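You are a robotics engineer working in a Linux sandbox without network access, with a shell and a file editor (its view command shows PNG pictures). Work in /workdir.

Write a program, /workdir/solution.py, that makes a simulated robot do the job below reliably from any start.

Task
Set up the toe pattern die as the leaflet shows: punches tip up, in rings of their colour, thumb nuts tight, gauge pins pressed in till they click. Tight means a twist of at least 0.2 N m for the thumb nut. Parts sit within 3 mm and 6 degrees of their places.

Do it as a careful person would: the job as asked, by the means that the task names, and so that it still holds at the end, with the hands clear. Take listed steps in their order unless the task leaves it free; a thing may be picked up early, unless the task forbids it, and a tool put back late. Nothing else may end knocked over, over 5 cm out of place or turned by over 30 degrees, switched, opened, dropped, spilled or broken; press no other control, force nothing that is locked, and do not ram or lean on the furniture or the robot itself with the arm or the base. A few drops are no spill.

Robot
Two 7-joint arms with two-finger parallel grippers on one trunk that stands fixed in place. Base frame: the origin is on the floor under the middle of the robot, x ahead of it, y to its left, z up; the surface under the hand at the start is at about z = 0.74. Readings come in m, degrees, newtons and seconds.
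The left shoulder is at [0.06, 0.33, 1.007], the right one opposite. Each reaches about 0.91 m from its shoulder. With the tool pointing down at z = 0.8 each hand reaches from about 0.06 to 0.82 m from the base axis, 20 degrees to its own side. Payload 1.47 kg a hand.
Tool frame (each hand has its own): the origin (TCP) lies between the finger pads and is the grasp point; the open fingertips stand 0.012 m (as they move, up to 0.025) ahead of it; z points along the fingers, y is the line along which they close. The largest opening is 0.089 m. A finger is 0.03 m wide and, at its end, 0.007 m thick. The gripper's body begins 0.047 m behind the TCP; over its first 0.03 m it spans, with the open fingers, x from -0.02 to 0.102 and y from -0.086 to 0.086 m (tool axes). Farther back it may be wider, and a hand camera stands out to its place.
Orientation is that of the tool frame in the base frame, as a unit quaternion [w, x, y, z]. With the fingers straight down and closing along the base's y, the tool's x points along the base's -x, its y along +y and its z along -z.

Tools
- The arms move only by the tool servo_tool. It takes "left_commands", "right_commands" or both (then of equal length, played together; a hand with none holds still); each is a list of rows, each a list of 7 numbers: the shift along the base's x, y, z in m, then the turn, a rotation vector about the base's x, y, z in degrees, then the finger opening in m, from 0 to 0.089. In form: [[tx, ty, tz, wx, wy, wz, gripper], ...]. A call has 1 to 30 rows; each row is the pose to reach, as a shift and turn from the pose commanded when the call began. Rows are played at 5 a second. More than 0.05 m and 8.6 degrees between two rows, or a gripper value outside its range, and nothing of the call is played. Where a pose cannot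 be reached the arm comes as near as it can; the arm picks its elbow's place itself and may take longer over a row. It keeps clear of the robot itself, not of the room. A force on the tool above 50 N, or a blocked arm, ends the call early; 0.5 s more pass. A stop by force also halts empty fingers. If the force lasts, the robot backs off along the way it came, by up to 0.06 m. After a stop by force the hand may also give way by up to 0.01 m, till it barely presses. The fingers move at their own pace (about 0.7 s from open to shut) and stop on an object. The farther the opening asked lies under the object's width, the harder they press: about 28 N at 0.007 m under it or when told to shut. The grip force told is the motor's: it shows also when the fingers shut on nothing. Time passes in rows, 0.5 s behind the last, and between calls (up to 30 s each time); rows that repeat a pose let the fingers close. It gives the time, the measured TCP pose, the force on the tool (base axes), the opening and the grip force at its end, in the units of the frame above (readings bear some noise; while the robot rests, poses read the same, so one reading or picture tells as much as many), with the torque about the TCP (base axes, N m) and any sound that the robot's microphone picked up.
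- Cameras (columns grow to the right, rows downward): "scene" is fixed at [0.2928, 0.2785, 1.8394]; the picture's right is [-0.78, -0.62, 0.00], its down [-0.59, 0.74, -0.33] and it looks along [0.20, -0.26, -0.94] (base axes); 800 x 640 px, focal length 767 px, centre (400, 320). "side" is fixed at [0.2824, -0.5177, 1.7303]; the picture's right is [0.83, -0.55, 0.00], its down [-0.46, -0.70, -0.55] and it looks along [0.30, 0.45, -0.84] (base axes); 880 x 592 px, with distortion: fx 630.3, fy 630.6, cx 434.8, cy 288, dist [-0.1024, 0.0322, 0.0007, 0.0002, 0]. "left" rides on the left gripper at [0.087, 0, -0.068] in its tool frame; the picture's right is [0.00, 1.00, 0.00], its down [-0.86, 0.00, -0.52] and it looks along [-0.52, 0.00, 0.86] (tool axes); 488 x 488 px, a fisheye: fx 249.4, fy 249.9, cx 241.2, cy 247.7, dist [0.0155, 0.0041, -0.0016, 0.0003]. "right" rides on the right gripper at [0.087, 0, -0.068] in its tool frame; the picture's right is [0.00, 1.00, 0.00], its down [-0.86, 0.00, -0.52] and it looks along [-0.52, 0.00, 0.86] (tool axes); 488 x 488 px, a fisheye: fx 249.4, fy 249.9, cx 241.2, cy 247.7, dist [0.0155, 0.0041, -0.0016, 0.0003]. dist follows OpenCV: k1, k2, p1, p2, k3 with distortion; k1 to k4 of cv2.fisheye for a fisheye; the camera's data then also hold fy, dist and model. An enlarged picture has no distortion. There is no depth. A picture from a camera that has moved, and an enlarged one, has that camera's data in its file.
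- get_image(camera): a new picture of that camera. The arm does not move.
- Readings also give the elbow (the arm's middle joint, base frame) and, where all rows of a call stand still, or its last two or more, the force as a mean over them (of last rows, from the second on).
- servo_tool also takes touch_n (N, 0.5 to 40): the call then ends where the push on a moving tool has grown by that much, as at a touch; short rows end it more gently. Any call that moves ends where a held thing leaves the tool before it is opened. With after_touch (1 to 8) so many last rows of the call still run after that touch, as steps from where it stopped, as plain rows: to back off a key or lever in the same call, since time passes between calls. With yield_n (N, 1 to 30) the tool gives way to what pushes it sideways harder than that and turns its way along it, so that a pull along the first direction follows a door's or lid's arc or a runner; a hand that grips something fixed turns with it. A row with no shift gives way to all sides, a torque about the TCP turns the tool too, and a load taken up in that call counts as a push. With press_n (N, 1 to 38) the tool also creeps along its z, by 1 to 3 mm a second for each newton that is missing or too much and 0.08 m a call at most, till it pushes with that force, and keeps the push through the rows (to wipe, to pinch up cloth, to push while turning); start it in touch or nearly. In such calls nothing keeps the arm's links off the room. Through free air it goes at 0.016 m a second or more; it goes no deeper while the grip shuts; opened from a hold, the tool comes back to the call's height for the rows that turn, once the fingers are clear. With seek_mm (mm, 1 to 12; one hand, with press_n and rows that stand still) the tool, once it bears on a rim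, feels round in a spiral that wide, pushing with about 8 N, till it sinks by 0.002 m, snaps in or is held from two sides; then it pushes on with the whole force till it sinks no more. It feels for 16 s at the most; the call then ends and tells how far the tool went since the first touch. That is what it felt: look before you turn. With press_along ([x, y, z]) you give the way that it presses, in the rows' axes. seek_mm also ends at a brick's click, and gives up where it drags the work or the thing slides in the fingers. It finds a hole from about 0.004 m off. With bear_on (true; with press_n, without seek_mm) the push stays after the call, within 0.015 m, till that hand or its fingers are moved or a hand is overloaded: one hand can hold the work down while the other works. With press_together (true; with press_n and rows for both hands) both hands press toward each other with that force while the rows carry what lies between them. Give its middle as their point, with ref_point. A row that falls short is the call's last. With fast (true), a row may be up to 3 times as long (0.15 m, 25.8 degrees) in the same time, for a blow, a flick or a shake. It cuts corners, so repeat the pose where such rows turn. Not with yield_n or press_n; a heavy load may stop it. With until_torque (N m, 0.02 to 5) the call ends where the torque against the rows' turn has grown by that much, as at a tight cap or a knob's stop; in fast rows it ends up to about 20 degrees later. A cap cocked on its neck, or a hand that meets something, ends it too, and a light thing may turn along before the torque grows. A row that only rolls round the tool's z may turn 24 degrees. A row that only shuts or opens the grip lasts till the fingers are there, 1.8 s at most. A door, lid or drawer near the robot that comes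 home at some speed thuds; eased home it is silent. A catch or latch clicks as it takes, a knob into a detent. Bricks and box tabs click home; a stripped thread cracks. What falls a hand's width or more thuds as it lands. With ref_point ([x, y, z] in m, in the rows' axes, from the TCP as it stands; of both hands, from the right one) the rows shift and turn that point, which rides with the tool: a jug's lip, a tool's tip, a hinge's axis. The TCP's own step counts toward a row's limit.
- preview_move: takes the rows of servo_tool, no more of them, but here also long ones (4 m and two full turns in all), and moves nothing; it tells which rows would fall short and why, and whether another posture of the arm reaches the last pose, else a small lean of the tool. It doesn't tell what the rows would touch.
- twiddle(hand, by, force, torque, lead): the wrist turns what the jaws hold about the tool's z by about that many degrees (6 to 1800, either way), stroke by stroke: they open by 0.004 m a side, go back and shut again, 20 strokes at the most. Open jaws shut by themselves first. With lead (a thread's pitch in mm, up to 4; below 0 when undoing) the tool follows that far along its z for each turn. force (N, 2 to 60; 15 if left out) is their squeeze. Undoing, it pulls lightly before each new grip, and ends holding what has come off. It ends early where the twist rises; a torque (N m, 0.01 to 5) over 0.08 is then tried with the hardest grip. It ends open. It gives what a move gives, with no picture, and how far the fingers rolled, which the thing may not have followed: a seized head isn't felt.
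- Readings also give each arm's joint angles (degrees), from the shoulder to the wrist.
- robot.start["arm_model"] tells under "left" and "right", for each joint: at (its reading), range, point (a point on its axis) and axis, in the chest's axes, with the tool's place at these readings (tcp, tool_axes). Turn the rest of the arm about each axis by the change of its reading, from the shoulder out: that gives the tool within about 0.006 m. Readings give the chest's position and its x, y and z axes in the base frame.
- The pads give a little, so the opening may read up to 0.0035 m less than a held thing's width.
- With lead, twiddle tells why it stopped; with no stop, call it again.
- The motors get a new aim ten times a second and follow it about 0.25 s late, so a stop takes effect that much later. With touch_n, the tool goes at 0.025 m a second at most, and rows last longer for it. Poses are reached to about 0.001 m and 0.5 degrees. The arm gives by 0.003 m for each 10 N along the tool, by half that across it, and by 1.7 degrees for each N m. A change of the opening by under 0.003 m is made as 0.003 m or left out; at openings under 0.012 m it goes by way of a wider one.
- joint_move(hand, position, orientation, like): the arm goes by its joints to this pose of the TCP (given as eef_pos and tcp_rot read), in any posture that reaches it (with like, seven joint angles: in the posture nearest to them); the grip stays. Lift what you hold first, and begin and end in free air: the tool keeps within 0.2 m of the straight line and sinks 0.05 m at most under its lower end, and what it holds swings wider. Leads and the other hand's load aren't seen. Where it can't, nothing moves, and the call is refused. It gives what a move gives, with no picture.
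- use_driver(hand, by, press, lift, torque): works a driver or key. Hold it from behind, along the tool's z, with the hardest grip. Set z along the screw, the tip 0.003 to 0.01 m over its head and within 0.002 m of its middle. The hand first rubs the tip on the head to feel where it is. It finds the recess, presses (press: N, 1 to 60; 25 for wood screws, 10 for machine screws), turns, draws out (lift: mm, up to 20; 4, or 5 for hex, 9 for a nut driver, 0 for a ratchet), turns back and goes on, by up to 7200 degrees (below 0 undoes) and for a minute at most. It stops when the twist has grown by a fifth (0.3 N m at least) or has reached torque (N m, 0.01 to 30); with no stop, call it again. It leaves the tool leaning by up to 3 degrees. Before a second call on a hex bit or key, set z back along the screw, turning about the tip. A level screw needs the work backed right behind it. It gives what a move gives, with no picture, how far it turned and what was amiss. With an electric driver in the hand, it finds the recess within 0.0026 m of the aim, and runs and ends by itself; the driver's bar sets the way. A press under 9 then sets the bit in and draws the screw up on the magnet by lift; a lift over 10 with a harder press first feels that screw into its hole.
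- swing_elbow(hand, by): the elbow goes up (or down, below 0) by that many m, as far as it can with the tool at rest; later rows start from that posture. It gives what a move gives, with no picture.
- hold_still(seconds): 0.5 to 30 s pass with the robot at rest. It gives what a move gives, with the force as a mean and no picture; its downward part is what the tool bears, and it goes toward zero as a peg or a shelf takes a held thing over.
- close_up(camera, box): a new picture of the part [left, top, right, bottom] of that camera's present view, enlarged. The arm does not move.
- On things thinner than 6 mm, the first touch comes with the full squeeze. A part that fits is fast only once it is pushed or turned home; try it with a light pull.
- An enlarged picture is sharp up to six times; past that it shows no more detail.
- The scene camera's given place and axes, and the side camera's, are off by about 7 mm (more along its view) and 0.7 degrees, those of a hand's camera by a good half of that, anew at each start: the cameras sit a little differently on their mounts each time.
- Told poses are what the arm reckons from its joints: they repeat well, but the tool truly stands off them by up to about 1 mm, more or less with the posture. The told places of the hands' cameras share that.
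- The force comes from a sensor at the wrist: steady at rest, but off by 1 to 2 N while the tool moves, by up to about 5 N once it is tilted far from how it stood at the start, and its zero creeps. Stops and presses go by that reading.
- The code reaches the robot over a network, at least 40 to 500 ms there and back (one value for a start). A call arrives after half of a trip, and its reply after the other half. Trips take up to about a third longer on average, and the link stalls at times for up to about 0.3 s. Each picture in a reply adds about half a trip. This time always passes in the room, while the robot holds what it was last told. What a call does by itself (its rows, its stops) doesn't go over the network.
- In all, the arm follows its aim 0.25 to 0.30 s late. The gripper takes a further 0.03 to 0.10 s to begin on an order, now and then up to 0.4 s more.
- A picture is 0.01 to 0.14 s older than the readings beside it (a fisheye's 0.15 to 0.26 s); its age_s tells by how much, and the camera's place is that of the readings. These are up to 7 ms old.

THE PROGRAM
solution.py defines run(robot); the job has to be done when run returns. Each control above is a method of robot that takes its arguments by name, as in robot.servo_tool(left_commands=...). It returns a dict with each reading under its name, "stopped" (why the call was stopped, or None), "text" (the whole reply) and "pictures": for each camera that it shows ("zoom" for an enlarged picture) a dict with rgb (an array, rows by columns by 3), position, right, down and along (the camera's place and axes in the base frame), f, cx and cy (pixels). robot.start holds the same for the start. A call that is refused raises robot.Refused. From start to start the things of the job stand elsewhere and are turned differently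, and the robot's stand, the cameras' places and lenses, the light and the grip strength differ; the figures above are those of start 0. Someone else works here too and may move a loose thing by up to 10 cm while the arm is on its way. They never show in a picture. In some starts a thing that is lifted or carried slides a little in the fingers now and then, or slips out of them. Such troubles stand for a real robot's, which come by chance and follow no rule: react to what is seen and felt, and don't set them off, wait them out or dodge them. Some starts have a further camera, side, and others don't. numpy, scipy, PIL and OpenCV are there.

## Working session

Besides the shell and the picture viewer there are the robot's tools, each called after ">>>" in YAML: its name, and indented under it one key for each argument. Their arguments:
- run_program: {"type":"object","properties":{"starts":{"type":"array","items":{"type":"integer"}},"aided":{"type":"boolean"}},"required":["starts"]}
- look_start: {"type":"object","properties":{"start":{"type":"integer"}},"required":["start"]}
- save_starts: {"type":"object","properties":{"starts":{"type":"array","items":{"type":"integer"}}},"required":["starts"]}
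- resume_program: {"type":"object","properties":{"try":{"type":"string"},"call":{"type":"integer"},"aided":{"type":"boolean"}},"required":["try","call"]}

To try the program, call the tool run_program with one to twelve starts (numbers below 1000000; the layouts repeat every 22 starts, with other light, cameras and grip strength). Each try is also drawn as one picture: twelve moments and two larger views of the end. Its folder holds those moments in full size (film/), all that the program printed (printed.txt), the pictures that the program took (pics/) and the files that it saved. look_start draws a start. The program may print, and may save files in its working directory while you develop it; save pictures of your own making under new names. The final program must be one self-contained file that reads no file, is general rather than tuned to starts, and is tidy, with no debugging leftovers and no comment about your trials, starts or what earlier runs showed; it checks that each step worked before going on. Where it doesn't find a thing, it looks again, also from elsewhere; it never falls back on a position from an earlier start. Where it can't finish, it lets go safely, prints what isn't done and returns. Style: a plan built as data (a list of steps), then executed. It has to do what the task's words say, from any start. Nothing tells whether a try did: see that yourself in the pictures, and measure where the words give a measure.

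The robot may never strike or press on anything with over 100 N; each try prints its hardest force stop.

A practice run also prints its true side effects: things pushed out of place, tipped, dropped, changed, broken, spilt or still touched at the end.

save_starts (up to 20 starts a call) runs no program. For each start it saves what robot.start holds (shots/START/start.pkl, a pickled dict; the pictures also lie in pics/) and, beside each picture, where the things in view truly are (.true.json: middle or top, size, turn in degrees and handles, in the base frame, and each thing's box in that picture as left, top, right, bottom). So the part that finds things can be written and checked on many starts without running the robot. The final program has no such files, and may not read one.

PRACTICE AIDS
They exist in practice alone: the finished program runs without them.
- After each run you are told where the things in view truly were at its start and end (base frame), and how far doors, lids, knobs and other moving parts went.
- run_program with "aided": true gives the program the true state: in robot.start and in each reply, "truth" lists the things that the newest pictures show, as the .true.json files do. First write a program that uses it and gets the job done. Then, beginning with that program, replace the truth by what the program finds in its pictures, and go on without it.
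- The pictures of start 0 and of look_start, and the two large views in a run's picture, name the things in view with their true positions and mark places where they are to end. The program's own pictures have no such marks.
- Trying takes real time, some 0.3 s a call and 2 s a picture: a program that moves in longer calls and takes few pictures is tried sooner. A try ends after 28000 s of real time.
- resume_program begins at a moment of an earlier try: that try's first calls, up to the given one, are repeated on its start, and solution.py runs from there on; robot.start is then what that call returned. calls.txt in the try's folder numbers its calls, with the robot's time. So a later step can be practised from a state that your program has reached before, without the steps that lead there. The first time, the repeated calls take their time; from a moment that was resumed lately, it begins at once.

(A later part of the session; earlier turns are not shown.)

```bash
cd /workdir && cat src/p3_arm.py src/p4_bench.py
```

```text
# ---------------------------------------------------------------- the arms

class Setback(Exception):
    """Something went wrong that a new attempt may mend."""


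class Impasse(Exception):
    """The job cannot go on."""


def pose_of(aim):
    return tool_pose(aim[:3], *aim[3:])


class Linkage:
    """An arm's joints, to foresee where its elbow goes: the arm follows a path with the least joint motion."""

    def __init__(self, start, side):
        model = start["arm_model"][side]
        self.chest = rigid(np.transpose(start["chest axes"]), 1000 * np.array(start["chest position"]))
        self.points, self.rest = 1000 * np.array(model["point"]), np.array(model["at"])
        self.axes = np.array(model["axis"]) / np.linalg.norm(model["axis"], axis=1, keepdims=True)
        self.tool = rigid(np.transpose(model["tool_axes"]), 1000 * np.array(model["tcp"]))

    def place(self, joints):
        """The joints' points and axes, and the tool's pose."""
        link, points, axes = self.chest, [], []
        for point, axis, angle in zip(self.points, self.axes, joints - self.rest):
            points.append(apply(link, point))
            axes.append(link[:3, :3] @ axis)
            link = link @ at(*point) @ motion(np.r_[0, 0, 0, axis * angle]) @ at(*-point)
        return np.array(points), np.array(axes), link @ self.tool

    def follow(self, joints, goal, swing=0.0):
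        """The joints with the tool brought to a nearby goal, and the elbow swung round by about swing."""
        for turn in (swing, 0):
            points, axes, tool = self.place(joints)
            slopes = np.hstack([np.cross(axes, tool[:3, 3] - points) / 300, axes]).T
            error = np.r_[(goal[:3, 3] - tool[:3, 3]) / 300, cv2.Rodrigues(goal[:3, :3] @ tool[:3, :3].T)[0].ravel()]
            step = slopes.T @ np.linalg.solve(slopes @ slopes.T + 1e-4 * np.eye(6), error)
            free = np.linalg.svd(slopes)[2][-1]
            joints = joints + np.degrees(step) + turn * np.sign(np.linalg.det([*slopes, free])) * free
        return joints

    def swings(self, joints, pose):
        """Ways to other postures that hold the tool at the pose, each as a list of postures a short swing apart."""
        for swing in (-12, 12):
            way = [joints]
            for _ in range(7):
                way.append(self.follow(self.follow(way[-1], pose, swing), pose, swing))
                if (abs(way[-1]) > 170).any():
                    break
                yield way[1:]

    def excess(self, joints, poses, wall):
        """How far, on the way through the poses, the elbow's housing passes the wall or a joint its easy range."""
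        worst = -np.inf
        for pose in poses:
            joints = self.follow(joints, pose)
            points, axes, _ = self.place(joints)
            worst = max(worst, points[3, 1] + 65 * abs(axes[3, 1]) + 62 - wall, *(abs(joints[[0, 2]]) - 80) / 2)
        return worst


class Arm:
    """One arm with its gripper and camera. Its aim is the commanded (x, y, z, heading, lean, roll)."""

    def __init__(self, robot, side):
        self.robot, self.side = robot, side
        self.outward = 1 if side == "left" else -1
        self.shoulder = np.array([60, 330 * self.outward, 1007])
        self.linkage = Linkage(robot.start, side)
        self.heard = ""
        self.read(robot.start)
        self.take_aim()
        self.opening = self.gap
        self.lens = robot.start["pictures"][side]
        self.mount = inverse(self.pose) @ View(self.lens).told
        self.correction = np.eye(4)
        self.load, self.hold, self.span = None, None, 0.0

    def read(self, reply):
        w, x, y, z = reply[self.side + "_tcp_rot"]
        self.pose = rigid(Rotation.from_quat([x, y, z, w]).as_matrix(), 1000 * np.array(reply[self.side + "_eef_pos"]))
        self.gap = 1000 * reply[self.side + "_finger_gap"]
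        self.joints = np.array(reply[self.side + "_joint angles"])
        self.force = np.array(reply[self.side + "_wrist_force"])
        self.stopped = reply.get("stopped") or ("out of reach" if "out of reach" in reply.get("text", "") else "")
        self.heard += str(reply.get("heard") or "")

    # ---- where it can go

    @property
    def aimed(self):
        return pose_of(self.aim)

    def take_aim(self):
        """Takes the measured pose for the commanded one, till readings at rest in free air tell better."""
        self.aim = self.coordinates(self.pose, self.bearing(self.pose) + self.outward * self.joints[6])
        self.readings = 0

    def bearing(self, pose):
        return np.degrees(np.arctan2(pose[..., 1, 3] - self.shoulder[1], pose[..., 0, 3] - self.shoulder[0]))

    def coordinates(self, tool, near=None):
        """A tool pose as an aim, with the heading wound so that the wrist stays within its range."""
        near = self.bearing(tool) if near is None else near
        heading, lean, roll = attitude_of(tool)
        return np.r_[tool[:3, 3], near + wrapped(heading - near), lean, roll]

    def winding(self, tool):
        return abs(wrapped(heading_of(tool) - self.bearing(tool)))

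    def spare_reach(self, tool, lift=0.0):
        axis = tool[..., :3, 2]
        wrist = tool[..., :3, 3] + (0, 0, lift) - 246.8 * axis - self.shoulder
        along = (wrist * axis).sum(-1)
        return 641 - np.hypot(along, np.linalg.norm(np.cross(wrist, axis), axis=-1) - 76)

    def wrist_bend(self, tool):
        """Roughly how far the wrist is from bending over backward, where it would have to flip."""
        way = tool[..., :2, 3] - self.shoulder[:2]
        away, axis = np.linalg.norm(way, axis=-1), tool[..., :2, 2]
        forward, sideways = (axis * way).sum(-1) / away, abs(axis[..., 0] * way[..., 1] - axis[..., 1] * way[..., 0]) / away
        return away / 8 - 19 - 1.35 * np.degrees(np.arcsin(forward)) + 0.3 * np.degrees(np.arcsin(sideways))

    @property
    def twisted(self):
        return self.joints[5] < -10 or (abs(self.joints[[0, 2, 4]]) > 105).any()

    def drawn_in(self, tool):
        """The tool pose, brought toward the shoulder till it is well within reach."""
        inward = np.r_[self.shoulder[:2] - tool[:2, 3], 0]
        for share in np.arange(0, 0.5, 0.004):
            if self.spare_reach(shifted(tool, share * inward)) > 2:
                break
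        return shifted(tool, share * inward)

    def course(self, poses, stride):
        """Aims at most stride apart that lead from the present aim through the poses."""
        aims = [self.aim]
        for pose in poses:
            goal = self.coordinates(pose)
            change = goal - aims[-1]
            count = max(np.linalg.norm(change[:3]) / stride, abs(change[3:]).sum() / 8, 1)
            aims += list(np.linspace(aims[-1], goal, int(np.ceil(count - 1e-6)) + 1)[1:])
        return aims[1:]

    def route(self, poses, stride):
        """The poses of a course, kept within reach."""
        return [self.drawn_in(pose_of(aim)) for aim in self.course(poses, stride)]

    # ---- moving

    def play(self, aims, **options):
        """Runs through the aims in one call. Tells whether it got there; only what options ask for may stop it."""
        start, back = self.aim, self.aimed[:3, :3].T
        rows = [[*(aim[:3] - start[:3]) / 1000,
                 *Rotation.from_matrix(pose_of(aim)[:3, :3] @ back).as_rotvec(degrees=True),
                 min(self.opening, 89) / 1000] for aim in aims]
        self.read(self.robot.servo_tool(**{self.side + "_commands": np.array(rows).tolist()}, **options))
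        self.aim, way = aims[-1], aims[-1] - start
        touched = "touch_n" in options and "as was asked" in self.stopped
        if touched:
            self.aim = start + way * ((self.pose[:3, 3] - start[:3]) @ way[:3]) / (way[:3] @ way[:3] + 1e-9)
        elif self.stopped:
            self.take_aim()
        if self.load and self.gap < 0.45 * self.span:
            thing, self.load = self.load, None
            thing.pose = self.pose @ self.hold
            raise Setback(f"the {thing.kind} slipped out of the fingers")
        if self.stopped and not touched:
            raise Setback(f"the {self.side} arm was stopped: {self.stopped}")
        return not touched

    def move(self, *poses, opening=None, stride=40, rest=2):
        """Goes through the poses in free air."""
        self.opening = self.opening if opening is None else opening
        aims = self.course(poses, stride)
        aims += aims[-1:] * rest
        while aims:
            count = 30 if np.ptp([aim[3] for aim in [self.aim] + aims[:30]]) < 140 else 20
            self.play(aims[:count])
            aims = aims[count:]
        if rest:
            error = self.coordinates(self.pose, self.aim[3]) - self.aim
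            if self.readings and np.linalg.norm(error[:3]) > 6:
                self.take_aim()
                raise Setback(f"the {self.side} arm fell short of its aim")
            self.readings += 1
            self.aim = self.aim + error / min(self.readings, 6)

    def feel(self, pose, force, stride=2.5):
        """Goes straight to the pose, or till it touches with that force. Tells whether it got there."""
        aims = self.course([pose], max(stride, np.linalg.norm(pose[:3, 3] - self.aim[:3]) / 28))
        return self.play(aims + aims[-1:], touch_n=force)

    def push(self, point, goal, force):
        """Pushes a point (in the tool's frame) down to the goal, with that force at most. Tells whether it clicked.

        The arm yields sideways under load, so each step steers back.
        """
        self.heard, unloaded = "", self.force[2]
        for _ in range(45):
            x, y, z = goal - apply(self.pose, point)
            if self.heard or z > 0 or self.force[2] - unloaded > force:
                break
            self.play([self.aim + (x, y, -2, 0, 0, 0)] * 2)
        clicked = "snap" in self.heard or "click" in self.heard
        self.move(self.pose, rest=0)
        return clicked

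    def grip(self, opening):
        self.opening = opening
        self.play([self.aim] * 3)

    def seize(self, thing, width):
        """Shuts the fingers on a thing of that width and holds it. Tells whether it was there."""
        self.grip(0)
        if abs(self.gap + 1 - width) > 3:
            return False
        self.load, self.hold, self.span = thing, inverse(self.pose) @ thing.pose, self.gap
        self.hold[1, 3] -= apply(self.hold, (0, 0, thing.shape.height / 2))[1]
        return True

    def release(self):
        self.load = None
        self.grip(release_gap(self.gap))

    def screw(self, degrees, torque):
        """Turns a nut by strokes. Gives the twist at which that ended: the torque, what the grip bore, or none."""
        self.read(self.robot.twiddle(hand=self.side, by=degrees, torque=torque, lead=np.copysign(PITCH, degrees).item()))
        self.take_aim()
        self.opening = self.gap
        borne = re.search(r"at about ([\d.]+) N m", self.stopped)
        return torque if "rose to the torque" in self.stopped else float(borne[1]) if borne else 0.0

    def take_posture(self, pose, joints):
        x, y, z, w = Rotation.from_matrix(pose[:3, :3]).as_quat().tolist()
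        self.read(self.robot.joint_move(hand=self.side, position=(pose[:3, 3] / 1000).tolist(),
                                        orientation=[w, x, y, z], like=joints.tolist()))
        self.aim = self.coordinates(pose, self.aim[3])

    def unwind(self, pose):
        """Goes to a pose in open space, where it takes its easiest posture."""
        with suppress(Setback):
            self.move(rigid(self.aimed[:3, :3], pose[:3, 3]))
        self.take_posture(pose, np.array([0, -29, 9, 143, 0, 35, 10]))
        self.take_aim()

    def mind_posture(self, route, wall):
        """Swings the elbow first where the route would wind the arm up or take it to the wall."""
        excess, here = self.linkage.excess(self.joints, route, wall), self.drawn_in(raised(self.aimed, 15))
        if excess < 0:
            return
        rated = [(self.linkage.excess(way[-1], route, wall) + len(way), way) for way in self.linkage.swings(self.joints, here)]
        for joints in min([(excess - 3, [])] + rated, key=lambda pair: pair[0])[1]:
            self.take_posture(here, joints)

    def unlock_elbow(self):
        """Bends an elbow that has come straight, which moves of the tool alone cannot do."""
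        if self.joints[3] < 20:
            self.take_posture(self.drawn_in(raised(self.pose, 40)), self.joints + (0, -20, 0, 45, 0, -20, 0))

    # ---- looking

    @property
    def eye(self):
        return self.pose @ self.mount @ self.correction

    def screens(self):
        return [(self.pose, low - 0.5, high + 0.5) for low, high in hand_boxes(self.gap)[:-3]]

    def look(self):
        """A whole picture from the hand's camera."""
        return View(self.robot.get_image(camera=self.side)["pictures"][self.side], self.correction, self.screens())

    def zoom(self, shape, pose, margin):
        """An enlarged picture of where a shape at that pose would show."""
        corners = apply(pose, box_points(shape.low - margin, shape.high + margin, 40))
        whole = View(self.lens)
        pixels = whole.pixels(apply(inverse(self.eye), corners))
        low, high = np.clip(pixels.min(0), 30, whole.size - 70), np.clip(pixels.max(0), 70, whole.size - 30)
        grow = np.maximum(40 - (high - low), 0) / 2
        reply = self.robot.close_up(camera=self.side, box=[int(v) for v in (*(low - grow), *(high + grow))])
        return View(reply["pictures"]["zoom"], self.correction, self.screens())


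# ---------------------------------------------------------------- what is on the bench

BERTH = 6


class Thing:
    """A thing on the bench. Doubt is how far its pose may be off; step is the one for which it was set in place."""

    def __init__(self, kind, pose, doubt=0.0, astray=False):
        self.kind, self.pose, self.doubt, self.astray = kind, pose, doubt, astray
        self.step, self.fast = None, False

    @property
    def shape(self):
        return SHAPES[self.kind]

    @property
    def centre(self):
        return apply(self.pose, (0, 0, self.shape.height / 2))


@lru_cache(maxsize=None)
def hand_points(gap):
    """Points on the gripper, and the berth that each is given."""
    points = np.vstack([box_points(low, high, 3 if high[2] > -5 else 12) for low, high in hand_boxes(gap)])
    return points, BERTH * ramp(-points[:, 2], 0, 50)


@lru_cache(maxsize=None)
def surface_points(kind):
    shape = SHAPES[kind]
    if isinstance(shape, Slab):
        return box_points(shape.low, shape.high, 1.4)
    return np.vstack([circle(0, 0, z, radius, 64)[0] for start, end in zip(shape.corners, shape.corners[1:])
                      for z, radius in np.linspace(start, end, 2 + int(np.linalg.norm(end - start)))])


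@lru_cache(maxsize=None)
def edge_points(kind):
    """The points of a thing that may show as edges."""
    shape, points = SHAPES[kind], surface_points(kind)
    return points[((points == shape.low) | (points == shape.high)).sum(1) > 1] if isinstance(shape, Slab) else points


def levelled(pose, z):
    return at(*pose[:2, 3], z, yaw_of(pose))


class Bench:
    """The things as they were last seen, and the looks that find them. The bench's bounds count from the die."""

    LEFT_WALL, RIGHT_END, BACK_WALL = 595, -600, 355

    def __init__(self, things=()):
        self.things, self.holes = list(things), set()
        self.tried, self.mirages = [], []

    def all(self, *kinds):
        return [thing for thing in self.things if thing.kind in kinds]

    def one(self, kind):
        return next(iter(self.all(kind)), None)

    def loose(self, *kinds):
        return [thing for thing in self.all(*kinds) if not thing.step]

    def lacks(self, *kinds):
        return any(len(self.all(kind)) < max(1, sum(step.kind == kind for step in PLAN)) for kind in kinds)

    def forget(self, things):
        self.things = [thing for thing in self.things if thing not in things]

    def dismiss(self, thing):
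        """Forgets a part that was not there, and doubts later sightings of it at that place."""
        self.forget([thing])
        self.mirages.append(thing.centre)

    def middle(self):
        """The die's place (x, y); till it is found, the rightmost place that it may have."""
        return self.one("die").pose[:2, 3] if self.one("die") else np.array([640, -120])

    def lies_on(self, thing, kind):
        under = self.one(kind)
        return bool(under) and (abs(apply(inverse(under.pose), thing.pose[:3, 3])[:2]) < under.shape.high[:2]).all()

    def in_block(self, thing):
        return thing.kind in STANDING_IN_BLOCK and self.lies_on(thing, "block") and thing.pose[2, 3] < TABLE + 10

    # ---- room

    def relief(self):
        """The height of the bench, with all on it but the leaflet, in each cell."""
        heights = np.full(BENCH.shape[:2], TABLE, np.float32)
        for thing in self.things:
            if thing.kind != "leaflet":
                points = apply(thing.pose, surface_points(thing.kind))
                np.maximum.at(heights, cell_of(points), points[:, 2])
        return heights

    def room(self, points, berth, skip, plenty):
        """The least room round the points, as far as it lies between none and plenty."""
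        least, (x, y, z) = plenty, points.T.copy()
        for thing in self.things:
            if least > 0 and thing not in skip:
                low, high = thing.shape.low, thing.shape.high
                middle = apply(thing.pose, (low + high) / 2)
                half = abs(thing.pose[:3, :3]) @ (high - low) / 2 + least + BERTH + thing.doubt
                near = (z < middle[2] + half[2]) & (abs(x - middle[0]) < half[0]) & (abs(y - middle[1]) < half[1])
                if near.any():
                    distances = thing.shape.distance(apply(inverse(thing.pose), points[near])) - berth[near]
                    least = min(least, distances.min() - thing.doubt)
        return least

    def clearance(self, tool, gap, skip=(), plenty=3):
        """The least room round the gripper, as far as it lies between none and plenty."""
        points, berth = hand_points(round(gap))
        points = apply(tool, points)
        walls = self.middle() + (self.BACK_WALL, self.LEFT_WALL) - (points[:, 0].max(), points[:, 1].max())
        return self.room(points, berth, skip, min(plenty, *walls, (points[:, 2] - TABLE - berth).min()))

    # ---- looking

    def screened(self, view, thing):
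        """The view, told of the other things that may hide this one."""
        others = [(other.pose, other.shape.low, other.shape.high) for other in self.things
                  if other is not thing and other.kind not in ("leaflet", "lug")]
        return View(view.picture, inverse(view.told) @ view.pose, view.screens + others)

    def hushed(self, view, thing=None):
        """The screened view, with the edges of the other things taken out of its grain."""
        view = self.screened(view, thing)
        points = np.vstack([apply(other.pose, edge_points(other.kind)) for other in self.things
                            if other is not thing and other.kind != "leaflet"])
        free = np.ones(view.rgb.shape[:2], np.uint8)
        free[tuple(np.round(view.project(points[view.sees(points)])).astype(int).T[::-1])] = 0
        view.grain[cv2.distanceTransform(free, cv2.DIST_L2, 3) < view.picture["f"] / (view.pose[2, 3] - TABLE)] = 0
        return view

    def close_view(self, arm, thing, margin):
        return self.screened(arm.zoom(thing.shape, thing.pose, margin), thing)

    def measure(self, arm, thing, doubts, *searches):
        return fit([self.close_view(arm, thing, 6 + max(searches[0][:3]))], thing.shape, thing.pose, doubts, *searches)

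    def free_cells(self, *kinds):
        """The cells of the top view that lie on the bench, in front of the leaflet and off things of these kinds."""
        x, y = np.moveaxis(BENCH - self.middle(), -1, 0)
        free = (y < self.LEFT_WALL) & (y > self.RIGHT_END) & (x < self.BACK_WALL)
        for thing in self.all("leaflet", *kinds):
            local = apply(inverse(thing.pose), np.dstack([BENCH, np.full(x.shape, TABLE)]))[..., :2]
            free &= ~((local > thing.shape.low[:2]) & (local < thing.shape.high[:2])).all(-1)
        return free

    def find_slab(self, kind, hue, heights, views, allowed):
        """Adds the likeliest slab of that kind and hue, lying at one of the heights."""
        shape, fits = SHAPES[kind], []
        for z in heights:
            for guess in TopView(views, z + shape.height).slabs(shape, hue, z, allowed):
                found = fit([nearest_view(views, guess)], shape, guess, (10, 10, 1, 0.3, 0.3, 5), (10, 10, 0, 0, 0, 5))
                fits.append((found.support, levelled(found.pose, z)))
        support, pose = max(fits, key=lambda pair: pair[0], default=(0, None))
        if support > 0.35:
            self.things.append(Thing(kind, pose, 2))

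    def find_leaflet(self, views):
        fits = [fit([view], SHAPES["leaflet"], self.one("die").pose @ at(145), (30, 30, 1, 0.5, 1, 6),
                    (55, 70, 0, 0, 0, 12)) for view in views]
        best = max(fits, key=lambda found: found.support * found.shown)
        if best.support > 0.5:
            self.forget(self.all("leaflet"))
            self.things.append(Thing("leaflet", levelled(best.pose, TABLE), 6))

    def find_plates(self, views):
        for kind, hue in PLATES.items():
            if not self.one(kind):
                self.find_slab(kind, hue, (TABLE + 20, TABLE), views, self.free_cells("die", "block"))
        if self.one("backing plate") and not self.one("rack"):
            rack = levelled(self.one("backing plate").pose, TABLE)
            self.things += [Thing("rack", rack), Thing("rail", rack @ at(0, 67)), Thing("rail", rack @ at(0, -67))]

    def find_rings(self, arms, views):
        """Finds the springs and nuts from where the hands are."""
        allowed, spots = self.free_cells("block", "punch holder", *LYING_LOOSE), []
        for view in views:
            spots += [spot for spot in TopView([view], TABLE + 12).spots("yellow", allowed)
                      if all(np.linalg.norm(spot - other) > 15 for other in spots)]
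        for spot in spots:
            guess = at(*spot, TABLE)
            arm = arms[views.index(nearest_view(views, guess))]
            view = self.screened(arm.zoom(SHAPES["thumb nut"], guess, 14), None)
            fits = {kind: fit([view], SHAPES[kind], guess, (10, 10, 0.5, 0.3, 0.3, 0), (14, 14, 0, 0, 0, 0))
                    for kind in LYING_LOOSE}
            kind = max(fits, key=lambda kind: fits[kind].support)
            if fits[kind].support > 0.5 and all(apart(other.pose, fits[kind].pose) > 15
                                                for other in self.all(*LYING_LOOSE)):
                self.things.append(Thing(kind, levelled(fits[kind].pose, TABLE), 1.5))

    def follow_block(self, arm):
        """Measures the block anew and moves what stands in it along. Gives the picture."""
        block = self.one("block")
        view = arm.zoom(Slab(120, 200, 65), block.pose, 8)
        found = fit([view], block.shape, block.pose, (5, 5, 0.5, 0.2, 0.2, 3), (8, 8, 0, 0, 0, 3))
        if found.support < 0.5:
            raise Setback("the block is not where it was")
        change = levelled(found.pose, found.pose[2, 3]) @ inverse(block.pose)
        for thing in [thing for thing in self.things if self.lies_on(thing, "block")]:
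            thing.pose, thing.doubt = change @ thing.pose, 0.5
        return view

    def stock_block(self, arm):
        """Tells what stands in each hole of the block, from where the hand is."""
        view, block = self.follow_block(arm), self.one("block")
        wood = np.median(view.colours(apply(block.pose, [(x + 12, y + 14, 18) for x, y in SLOTS])), axis=0)
        sightings = []
        for foot in self.vacant([block.pose @ at(*slot, SLOT_FLOOR) for slot in SLOTS], STANDING_IN_BLOCK):
            head, body = (np.median(view.colours(apply(foot, line((0, 0, low), (0, 0, high), 9)[0])), axis=0) / wood
                          for low, high in ((48, 58), (22, 32)))
            if head[1] > 1.8 * head[0]:
                kind = "gauge pin"
            elif body.max() < 0.3:
                kind = "medium punch"
            elif body[2] < 0.45 * body[0]:
                kind = "large punch"
            else:
                kind = "small punch"
            thing = Thing(kind, foot, 0.5)
            sightings.append((self.measure(arm, thing, (1, 1, 0.3, 1, 1, 0), (1.5, 1.5, 0, 0, 0, 0)).support, thing))
        for support, thing in sorted(sightings, key=lambda pair: -pair[0]):
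            if support > 0.4 and self.lacks(thing.kind):
                self.things.append(thing)

    def beat(self, place):
        """Places (x, y) from which to search the whole bench: those near the given one first, and again at the end."""
        grid = place + 1.8 * SEARCH * np.array(list(product(range(-9, 10), repeat=2)))
        x, y = (grid - self.middle()).T
        grid = grid[(grid[:, 0] > 200) & (x < 220) & (y < self.LEFT_WALL + 20) & (y > self.RIGHT_END - 20)]
        places = sorted(grid, key=lambda other: np.linalg.norm(other - place))
        return places + [other + 20 for other in places[:9]]

    def vacant(self, poses, kinds):
        return [pose for pose in poses if all(apart(pose, at(*other.centre)) > 8 for other in self.all(*kinds))]

    def sockets(self, kind):
        """The poses in free holes or on studs into which a part of that kind may have fallen."""
        die, block, handling = self.one("die").pose @ STUD_LINE, self.one("block"), HANDLING[kind]
        heights = np.arange(handling.seat, (handling.mouth if handling.push else handling.rest) + 1, 2)
        places = PATTERN if kind in RINGS else [step.place for step in PLAN if step.kind == kind]
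        poses = [die @ at(*place, z) for place, z in product(places, heights)]
        if kind not in STANDING_IN_BLOCK:
            return self.vacant(poses, [kind])
        return self.vacant(poses + [block.pose @ at(*slot, SLOT_FLOOR) for slot in SLOTS if block], STANDING_IN_BLOCK)

    def sightings(self, kind, views, guesses):
        """What the views make of guesses at where a lost part is, the likeliest first, as (score, thing)."""
        shape, rated = SHAPES[kind], []
        alike = [other for other in self.all(*HANDLING) if type(other.shape) is type(shape)]
        for guess in guesses:
            score, pose = likeliest(views, shape, [guess, settled(shape, views, guess)])
            thing = Thing(kind, pose, 1, astray=True)
            if all(other.shape.distance(apply(inverse(other.pose), thing.centre)) > 0 for other in alike):
                rated.append((score - 0.08 * sum(np.linalg.norm(thing.centre - mirage) < 5 for mirage in self.mirages), thing))
        return sorted(rated, key=lambda pair: -pair[0])

    def leads(self, kind, views, place, bar):
        """The few likeliest sightings of a lost part round a place (x, y) that score over the bar."""
        relief = cv2.dilate(self.relief(), np.ones((5, 5) if kind in PLATES else (1, 1)))
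        guesses = [pose for way in ways_to_rest(kind) for pose in likely_poses(SHAPES[kind], way, views, place, relief)]
        guesses += [pose for pose in self.sockets(kind) if apart(pose, at(*place)) < SEARCH]
        leads = []
        for score, thing in self.sightings(kind, views, guesses):
            if score > bar and all(np.linalg.norm(thing.centre - lead.centre) > 6 for lead in leads):
                leads.append(thing)
        return leads[:4]


def nearest_view(views, pose):
    return min(views, key=lambda view: apart(view.pose, pose) - 300 * view.sees(pose[None, :3, 3])[0])
```

```bash
cd /workdir && cat src/p4_search.py src/p5_planner.py
```

```text
# ---------------------------------------------------------------- finding a part that fell

SEARCH = 76

# A way to rest: a stance at any of some yaws, the tilts that uneven ground may add, and how finely it is sought.
Way = namedtuple("Way", "stance yaws tilts spacing")


def ways_to_rest(kind):
    def both_ways(*angles):
        return (0, *angles, *np.negative(angles))

    if kind in PLATES:
        return [Way(UPRIGHT, range(0, 180, 3), list(product(both_ways(3, 6, 9, 12, 16, 22), both_ways(8, 16, 24))), 4)]
    tilts = both_ways(4, 10, 17, 25, 33) if kind in STANDING_IN_BLOCK else [0]
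    return [Way(UPRIGHT, [0], [(0, 0)], 1), Way(LYING, range(0, 360, 10), list(product([0], tilts)), 2),
            *[Way(LEANING, range(0, 360, 24), [(0, 0)], 2)] * (kind in STANDING_IN_BLOCK),
            *[Way(FLIPPED, [0], [(0, 0)], 1)] * (kind == "thumb nut")]


def resting_poses(shape, yaw, way, places, relief):
    """For each place (x, y), the pose with the shape's middle there and as low as the relief lets it sink."""
    turns = np.array([at(yaw=yaw) @ motion((0, 0, 0, *tilt, 0)) @ tipped(way.stance) @ at(z=-shape.height / 2) for tilt in way.tilts])
    bearings = np.array([apply(turn, shape.bearings[:1 if way.stance == LEANING else None]) for turn in turns], np.float32)
    ground = relief[cell_of(places[:, None] + bearings[0, :, :2])]
    heights = np.array([(ground - points[:, 2]).max(1) for points in bearings])
    lowest = (heights.T + 0.02 * abs(np.array(way.tilts)).sum(1)).argmin(1)
    poses = turns[lowest]
    poses[:, :3, 3] += np.column_stack([places, heights[lowest, np.arange(len(places))]])
    return poses


def edge_scores(view, grain, shape, poses):
    """How well the outline at each of some poses, which are much alike, lies along edges."""
    middle = poses[len(poses) // 2]
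    eye = apply(inverse(middle), view.pose[:3, 3])
    curves = [shape.outline(eye), shape.streaks(eye)] if shape.slender and stance_of(middle) == LYING else [shape.outline(eye)]
    points, tangents = (a[::1 + len(a) // 70] for a in joined(curves))
    _, normals = view.trace(apply(middle, points), tangents @ middle[:3, :3].T)
    local = (inverse(view.pose) @ poses).astype(np.float32)
    pixels = view.pixels(points.astype(np.float32) @ local[:, :3, :3].transpose(0, 2, 1) + local[:, None, :3, 3])
    return alignment(grain, pixels, normals).mean(1)


def likely_poses(shape, way, views, place, relief):
    """The poses near the place in which the shape may best rest in that way, going by the edges in the views."""
    offsets = np.stack(np.mgrid[-SEARCH:SEARCH + 1:way.spacing, -SEARCH:SEARCH + 1:way.spacing], -1)
    blurs = [0.25 * way.spacing / view.pixel_size(np.r_[place, TABLE]) for view in views]
    grains = [np.pad(cv2.GaussianBlur(view.grain, None, blur)[1:-1, 1:-1], ((1, 1), (1, 1), (0, 0)))
              for view, blur in zip(views, blurs)]
    rated = []
    for yaw in way.yaws:
        poses = resting_poses(shape, yaw, way, place + offsets.reshape(-1, 2), relief).reshape(*offsets.shape[:2], 4, 4)
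        patch, score = 17 if len(way.yaws) == 1 else 39, 0
        for view, grain in zip(views, grains):
            scores = np.zeros(offsets.shape[:2], np.float32)
            for row, column in product(range(0, len(scores), patch), repeat=2):
                part = np.s_[row:row + patch, column:column + patch]
                scores[part].flat = edge_scores(view, grain, shape, poses[part].reshape(-1, 4, 4))
            score = score + scores + 2 * cv2.dilate(scores, np.ones((3, 3)))
        peaks = score == cv2.dilate(score, np.ones((9, 9)))
        rated += [(score[peaks][k], poses[peaks][k]) for k in np.argsort(-score[peaks])[:6]]
    return [pose for _, pose in sorted(rated, key=lambda pair: -pair[0])[:14 if way.stance == LYING or len(way.tilts) > 1 else 6]]


def settled(shape, views, guess):
    """A guessed pose made to fit the views. A part that rests level keeps its height."""
    if isinstance(shape, Slab):
        return fit(views, shape, guess, (3, 3, 4, 4, 5, 5), (4, 4, 0, 0, 0, 2), (0, 0, 4, 3, 8, 0)).pose
    slanted, turns = abs(tilt_of(guess) - stance_of(guess)) > 2, stance_of(guess) == LYING
    return fit(views, shape, guess, (3, 3, 0.1 + 4 * slanted, 0, 0.2 + 5 * slanted, 5 * turns), (2, 2, 0, 0, 0, 6 * turns)).pose


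def likeliest(views, shape, poses):
    """The likeness and the pose of that one of the poses which the views bear out best."""
    return max(((np.mean([likeness(view, shape, pose) for view in views]), pose) for pose in poses), key=lambda pair: pair[0])


def end_for_end(shape, pose):
    return pose @ motion((0, 0, shape.height, 180, 0, 0))



# ---------------------------------------------------------------- choosing how to hold and set a part

# A goal is a place for a part: its resting poses there, all as good as each other; how high over them the part may
# be let go and where it starts to go in; the thing that the place is measured from; the step that it completes.
Goal = namedtuple("Goal", "poses drop mouth guide step", defaults=[0, None, None])
Grip = namedtuple("Grip", "style cost gap tool")
Grasp = namedtuple("Grasp", "cost arm thing grip opening")
Setting = namedtuple("Setting", "cost pose drop")
Handover = namedtuple("Handover", "offer taker grip")
LOOK_HEIGHT, HOVER = 45, 22
LEANS = (0, 2, 4, *range(7, 56, 4), -2, -4, *range(-7, -36, -4))


def headings(kind):
    return (-90, 90) if kind in PLATES else range(0, 360, 15)


def turned_round(kind, pose):
    """The poses in which a part looks as it does in this one."""
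    return np.array([pose @ at(yaw=heading - headings(kind)[0]) for heading in headings(kind)])


def grips_from_above(kind, bite):
    """Ways (cost, gap, tool pose) to hold a part that stands at the origin."""
    shape = SHAPES[kind]
    depths = {bite: 0} if bite < shape.height - 1.2 else {bite: 0, shape.height - 1.2: bite - shape.height + 1.2}
    depths.update({bite - 5: 15} if kind in STANDING_IN_BLOCK else {})
    for lean, depth, offset in product(LEANS, depths, (0,) if kind in PLATES else (0, -5, 5)):
        tips = tool_pose((0, 0, shape.height - depth), 0, lean)
        yield (abs(offset) / 5 + depths[depth], shape.width,
               tips @ at(np.clip(lean / 4, -11, 11) + offset, 0, -finger_length(shape.width)))
    if kind == "punch holder":
        # Held across two opposite edges, it stays level in a hand that reaches farther by leaning sideways.
        across, roll = np.hypot(shape.width, shape.height), np.degrees(np.arctan2(shape.height, shape.width))
        for side in (-1, 1):
            yield 10, across, tool_pose((0, 0, shape.height / 2), 0, 0, side * roll) @ at(z=6 - finger_length(across))


def grips_lying(shape):
    """Ways (cost, gap, tool pose) to hold a round part whose axis lies along x: by its side, or by its two ends."""
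    leans = (0,) if shape.slender else (-30, -25, -20, 0, 15, 30)
    for low, high, radius in shape.drums:
        side = np.outer(np.arange(low, high, 0.25), (1, 0, 0))
        for heading, lean, x in product((0, 180), leans, np.arange(low - 10, high + 10, 2)):
            depth = min(radius - 2.3, 9) - 12 * abs(np.sin(np.radians(lean)))
            tips = tool_pose((x, 0, -depth), heading, lean)
            along, _, beyond = apply(inverse(tips), side).T
            held = side[(abs(along) < 12) & (beyond < 0), 0]
            if len(held) >= 20 and not any(abs(z - x) < 19 and other > radius for z, other in shape.corners):
                yield (60 / np.ptp(held) + abs(held.mean() - (low + high) / 2) / 4, 2 * radius,
                       tips @ at(z=-finger_length(2 * radius)))
    for heading, y in product((-90, 90), (0, -5, 5, -9, 9, -11.5, 11.5, -13, 13)):
        tips = tool_pose((shape.height / 2, y, -1.7), heading)
        yield 15 + abs(y), shape.height, tips @ at(z=-finger_length(shape.height))


def grips_to_hand_over(kind, lean):
    """The grips on a rod: one across its foot, and one on its top that leans so much."""
    shape = SHAPES[kind]
    foot = tipped(-LYING) @ tool_pose((shape.height - 38 - 12 * (kind not in RINGS), 0, -1.7), 180) @ at(z=-finger_length(SHANK))
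    top = tool_pose((0, 0, shape.height - HANDLING[kind].bite), 180, lean) @ at(lean / 4, 0, -finger_length(shape.width))
    return Grip(None, 0, SHANK, foot), Grip(None, 0, shape.width, top)


@lru_cache(maxsize=None)
def grips(kind, stance):
    """The ways to hold a part in that stance, as tool poses in its own frame. Those of one style differ only in heading."""
    shape, bite = SHAPES[kind], HANDLING[kind].bite
    if stance == LYING:
        styles, frames = grips_lying(shape), [tipped(-LYING)]
    elif stance == FLIPPED:
        styles, frames = grips_from_above(kind, bite + 2), turned_round(kind, at(z=shape.height) @ tipped(FLIPPED))
    else:
        styles, frames = grips_from_above(kind, bite), [at(yaw=heading) for heading in headings(kind)]
    return [Grip((stance, style), cost, gap, frame @ tool) for style, (cost, gap, tool) in enumerate(styles) for frame in frames]


class Planner:
    """Chooses grasps and places on the bench as it is at the moment."""

    def __init__(self, bench, arms):
        self.bench, self.arms, self.openings = bench, arms, {}

    def without(self, *things):
        return Planner(Bench(other for other in self.bench.things if other not in things), self.arms)

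    def strain(self, arm, tools, lift):
        """How awkward each tool pose is for the arm, there and lifted; infinite where it is out of the arm's range.

        Poses like those already tried in this step count as awkward, so that a new attempt goes another way.
        """
        spare = np.minimum(arm.spare_reach(tools), arm.spare_reach(tools, lift))
        winding, tilt, roll = arm.winding(tools), 180 - tilt_of(tools), abs(tools[:, 2, 1])
        able = ((spare > 0) & (tilt < 73) & (winding < np.minimum(160, 300 - 3.2 * tilt)) & (arm.wrist_bend(tools) > 5)
                & (tools[:, 2, 0] > -0.77) & (roll < 0.45)
                & (arm.outward * (tools[:, 1, 3] - self.bench.middle()[1]) > -190))
        repeats = sum((abs(tools - tried) < (0.3, 0.3, 0.3, 12)).all((1, 2)) for tried in self.bench.tried)
        return np.where(able, tilt / 4 + winding / 40 + 15 * roll + np.maximum(12 - spare, 0) / 2 + 3 * repeats, np.inf)

    def setting(self, arm, thing, hold, gap, goal, budget=np.inf):
        """The best way to set a part, held so, on the goal; None where the hand has no room or reach."""
        tools = goal.poses @ inverse(hold)
        costs, best = self.strain(arm, tools, goal.mouth + HOVER), None
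        if goal.step:
            costs[tilt_of(tools) < 180 - 36] = np.inf
        for k in np.argsort(costs):
            for drop in np.linspace(0, goal.drop, 1 + int(np.ceil(goal.drop / 3))):
                if costs[k] + drop / 2 >= budget:
                    break
                room = self.bench.clearance(raised(tools[k], drop), release_gap(gap), [thing])
                room = self.bench.clearance(raised(tools[k], drop), gap, [thing], room)
                cost = costs[k] + drop / 2 + 3 * max(0, 2.5 - room)
                if room > 0.8 and cost < budget:
                    best, budget = Setting(cost, goal.poses[k], drop), cost
        return best

    def opening(self, thing, grip):
        """How far to open the fingers on the way to a grip, and what the lack of room costs: infinite where there is none."""
        tool = thing.pose @ grip.tool
        shut = self.bench.clearance(tool, grip.gap, [thing])
        for opening, cost in ((open_gap(grip.gap), 0), (release_gap(grip.gap), 12)):
            room = self.bench.clearance(tool, opening, [thing], shut)
            room = self.bench.clearance(raised(tool, 25), opening, [thing], room)
            if room > 0.5:
                return opening, cost + 3 * max(0, 2.5 - room)
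        return None, np.inf

    def grasp(self, things, goal=None):
        """The best grasp on one of the things that also lets it be set on the goal; None where there is none."""
        ways = []
        for thing, arm in product(things, self.arms):
            choice = [grip for grip in grips(thing.kind, stance_of(thing.pose))
                      if grip.gap == thing.shape.width or not (goal and goal.step)]
            costs = self.strain(arm, thing.pose @ np.array([grip.tool for grip in choice]), LOOK_HEIGHT)
            costs += apart(thing.pose, at(*arm.shoulder)) / 200
            ways += [(cost + grip.cost, arm, thing, grip) for cost, grip in zip(costs, choice) if cost < np.inf]
        best, budget, settings = None, np.inf, {}
        for cost, arm, thing, grip in sorted(ways, key=lambda way: way[0]):
            if cost + settings.get((arm, grip.style), 0) >= budget:
                continue
            if (thing, id(grip)) not in self.openings:
                self.openings[thing, id(grip)] = self.opening(thing, grip)
            opening, tightness = self.openings[thing, id(grip)]
            if goal and opening and (arm, grip.style) not in settings:
                setting = self.setting(arm, thing, inverse(grip.tool), grip.gap, goal, budget - cost)
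                settings[arm, grip.style] = setting.cost if setting else np.inf
            cost += tightness + settings.get((arm, grip.style), 0)
            if cost < budget:
                best, budget = Grasp(cost, arm, thing, grip, opening), cost
        return best

    def roomiest(self, thing, poses, under=()):
        """Of the poses, a few that lie apart, within easy reach and with the most room round the thing."""
        points, chosen = box_points(thing.shape.low, thing.shape.high, 10), []
        rooms = [self.bench.room(apply(pose, points), np.zeros(len(points)), [thing, *under], 40) for pose in poses]
        handy = at(500, self.bench.middle()[1])
        for room, pose in sorted(zip(rooms, poses), key=lambda pair: apart(pair[1], handy) / 20 - pair[0]):
            if room > 12 and len(chosen) < 4 and all(apart(pose, other) > 55 for other in chosen):
                chosen.append(pose)
        return chosen

    def bare_spots(self, thing):
        return self.roomiest(thing, [at(x, self.bench.middle()[1] + y, TABLE)
                                     for x, y in product(range(410, 640, 30), range(-150, 151, 30))])

    def stands(self, thing, shun=at()):
        """Goals away from shun at which the thing can stand for a while: in the block or on the rack, else on the bench."""
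        block, rack, goals = self.bench.one("block"), self.bench.one("rack"), []
        if block and thing.kind in STANDING_IN_BLOCK:
            holes = [block.pose @ at(*slot, SLOT_FLOOR) for slot in self.bench.holes if apart(block.pose @ at(*slot), shun) > 55]
            goals = [Goal(turned_round(thing.kind, pose), 6, 13, block) for pose in self.roomiest(thing, holes, [block])]
        on_rails = [rack.pose @ at(z=20)] if rack and thing.kind in PLATES else []
        poses = self.roomiest(thing, on_rails, self.bench.all("rack", "rail")) + self.bare_spots(thing)
        return goals + [Goal(turned_round(thing.kind, pose), 3) for pose in poses if apart(pose, shun) > 55]

    def beds(self, thing):
        """Goals at which a round thing can lie on its side on the bare bench."""
        if thing.kind in PLATES:
            return []
        lying = at(z=thing.shape.radius) @ tipped(LYING) @ at(z=-thing.shape.height / 2)
        return [Goal(turned_round(thing.kind, spot @ at(yaw=yaw) @ lying), 3)
                for spot, yaw in product(self.bare_spots(thing), (0, 90, -90, 180))]

    def handover(self, thing, goal):
        """A grasp on the foot of a lying rod, and a handover in the air after which the other hand can set it on the goal."""
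        foot, _ = grips_to_hand_over(thing.kind, 0)
        (opening, _), ways = self.opening(thing, foot), []
        spots = [raised(spot, height) for spot, height in product(self.bare_spots(thing), (35, 65))] if opening else []
        for (giver, taker), lean in product((self.arms, self.arms[::-1]), (0, 7, 14, 21, 28)):
            _, top = grips_to_hand_over(thing.kind, lean)
            setting = spots and self.setting(taker, thing, inverse(top.tool), top.gap, goal)
            for spot in spots if setting else ():
                pose = spot @ at(yaw=90 * taker.outward) @ tipped(50 - lean / 3)
                cost = (self.strain(giver, np.array([thing.pose, pose]) @ foot.tool, LOOK_HEIGHT).sum() + setting.cost
                        + self.strain(taker, pose[None] @ top.tool, LOOK_HEIGHT)[0] + (spot[2, 3] - TABLE) / 10)
                if cost < np.inf and all(self.bench.clearance(pose @ grip.tool, 30, [thing]) > 2 for grip in (foot, top)):
                    ways.append((Grasp(cost, giver, thing, foot, opening), Handover(pose @ foot.tool, taker, top)))
        return min(ways, key=lambda way: way[0].cost, default=None)

    def righting(self, thing, goal):
        """A grasp and a place or handover by which the thing comes upright, within reach of a hand that can set it on the goal."""
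        if thing.shape.slender and stance_of(thing.pose) == LYING:
            return self.handover(thing, goal)
        later = self.without(thing)
        for stand in self.stands(thing):
            grasp = self.grasp([thing], stand)
            if grasp and later.grasp([Thing(thing.kind, stand.poses[0])], goal):
                return grasp, stand
        return None

    def detour(self, thing, goal):
        """A move that brings the thing nearer to the goal: it is righted, or laid where it can be."""
        move, later = self.righting(thing, goal), self.without(thing)
        for bed in self.beds(thing) if not move and stance_of(thing.pose) != UPRIGHT else ():
            grasp = self.grasp([thing], bed)
            if grasp and later.righting(Thing(thing.kind, bed.poses[0]), goal):
                return grasp, bed
        return move

    def clearing(self, thing):
        """A grasp and a stand that take a neighbour out of the fingers' way to the thing."""
        covered, centre = any(plate.step for plate in self.bench.all("stripper plate")), at(*thing.centre)
        near = [other for other in self.bench.all(*STANDING_IN_BLOCK, *LYING_LOOSE)
                if other is not thing and not (covered and other.step) and apart(other.pose, centre) < 55]
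        near.sort(key=lambda other: apart(other.pose, centre))
        groups = [[other] for other in near] + [near[:count] for count in range(2, len(near) + 1)]
        for group in (group for group in groups if self.without(*group).grasp([thing])):
            for other in group:
                for stand in self.stands(other, shun=centre):
                    grasp = self.grasp([other], stand)
                    if grasp:
                        return grasp, stand
        return None

    def nudge(self, thing):
        """An arm and two tool poses between which its shut fingers push the thing toward more room; None where they can't."""
        points, ways = apply(thing.pose, surface_points(thing.kind)[::7]), []
        for bearing in range(0, 360, 10):
            ahead, aside = at(yaw=bearing)[:3, :2].T
            rear = points[points @ ahead < (points @ ahead).min() + 1].mean(0)
            near, far = (self.bench.room(points + way * ahead + (0, 0, 3), np.zeros(len(points)), [thing], 15) for way in (6, 20))
            for arm, turn, offset in product(self.arms if near > 0 else (), (0, 90, 180, 270), (0, -5, 5)):
                tools = np.array([tool_pose(rear + way * ahead + offset * aside + (0, 0, finger_length(0) - 1.5), bearing + turn)
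                                  for way in (-20, -10, 0, 10)])
                ways.append((self.strain(arm, tools, LOOK_HEIGHT).mean() + abs(offset) - far, arm, tools))
        for cost, arm, tools in sorted(ways, key=lambda way: way[0]):
            if cost < np.inf and self.bench.clearance(tools[0], 0) > 1 and all(self.bench.clearance(tool, 0, [thing]) > 0.3 for tool in tools):
                return arm, tools[0], tools[-1]
        return None

    def move(self, things, goal):
        """A grasp and where it takes its part: to the goal if it can, else on the way there. None where there is none."""
        grasp = self.grasp(things, goal)
        if grasp:
            return grasp, goal
        moves = (self.detour(thing, goal) or thing.astray and self.clearing(thing) for thing in things)
        return next(filter(None, moves), None)


def best_approach(arms, thing, depth, gap):
    """An arm and the most upright tool pose that brings the fingertips to that depth under the middle of a part's top."""
    point = thing.pose[:3, 3] + (0, 0, thing.shape.height - depth)
    for lean in range(45):
        # Fingers that push while they lean do it with their lowest edge.
        tips = at(0 if gap else min(3 * lean, 10), 0, -finger_length(gap))
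        tools = {arm: tool_pose(point, arm.bearing(thing.pose), lean) @ tips for arm in arms}
        arm = max(arms, key=lambda arm: arm.spare_reach(tools[arm]))
        if arm.spare_reach(tools[arm], 8) > (4 if gap else 10):
            return arm, tools[arm]
    raise Setback(f"the {thing.kind} is out of reach")
```

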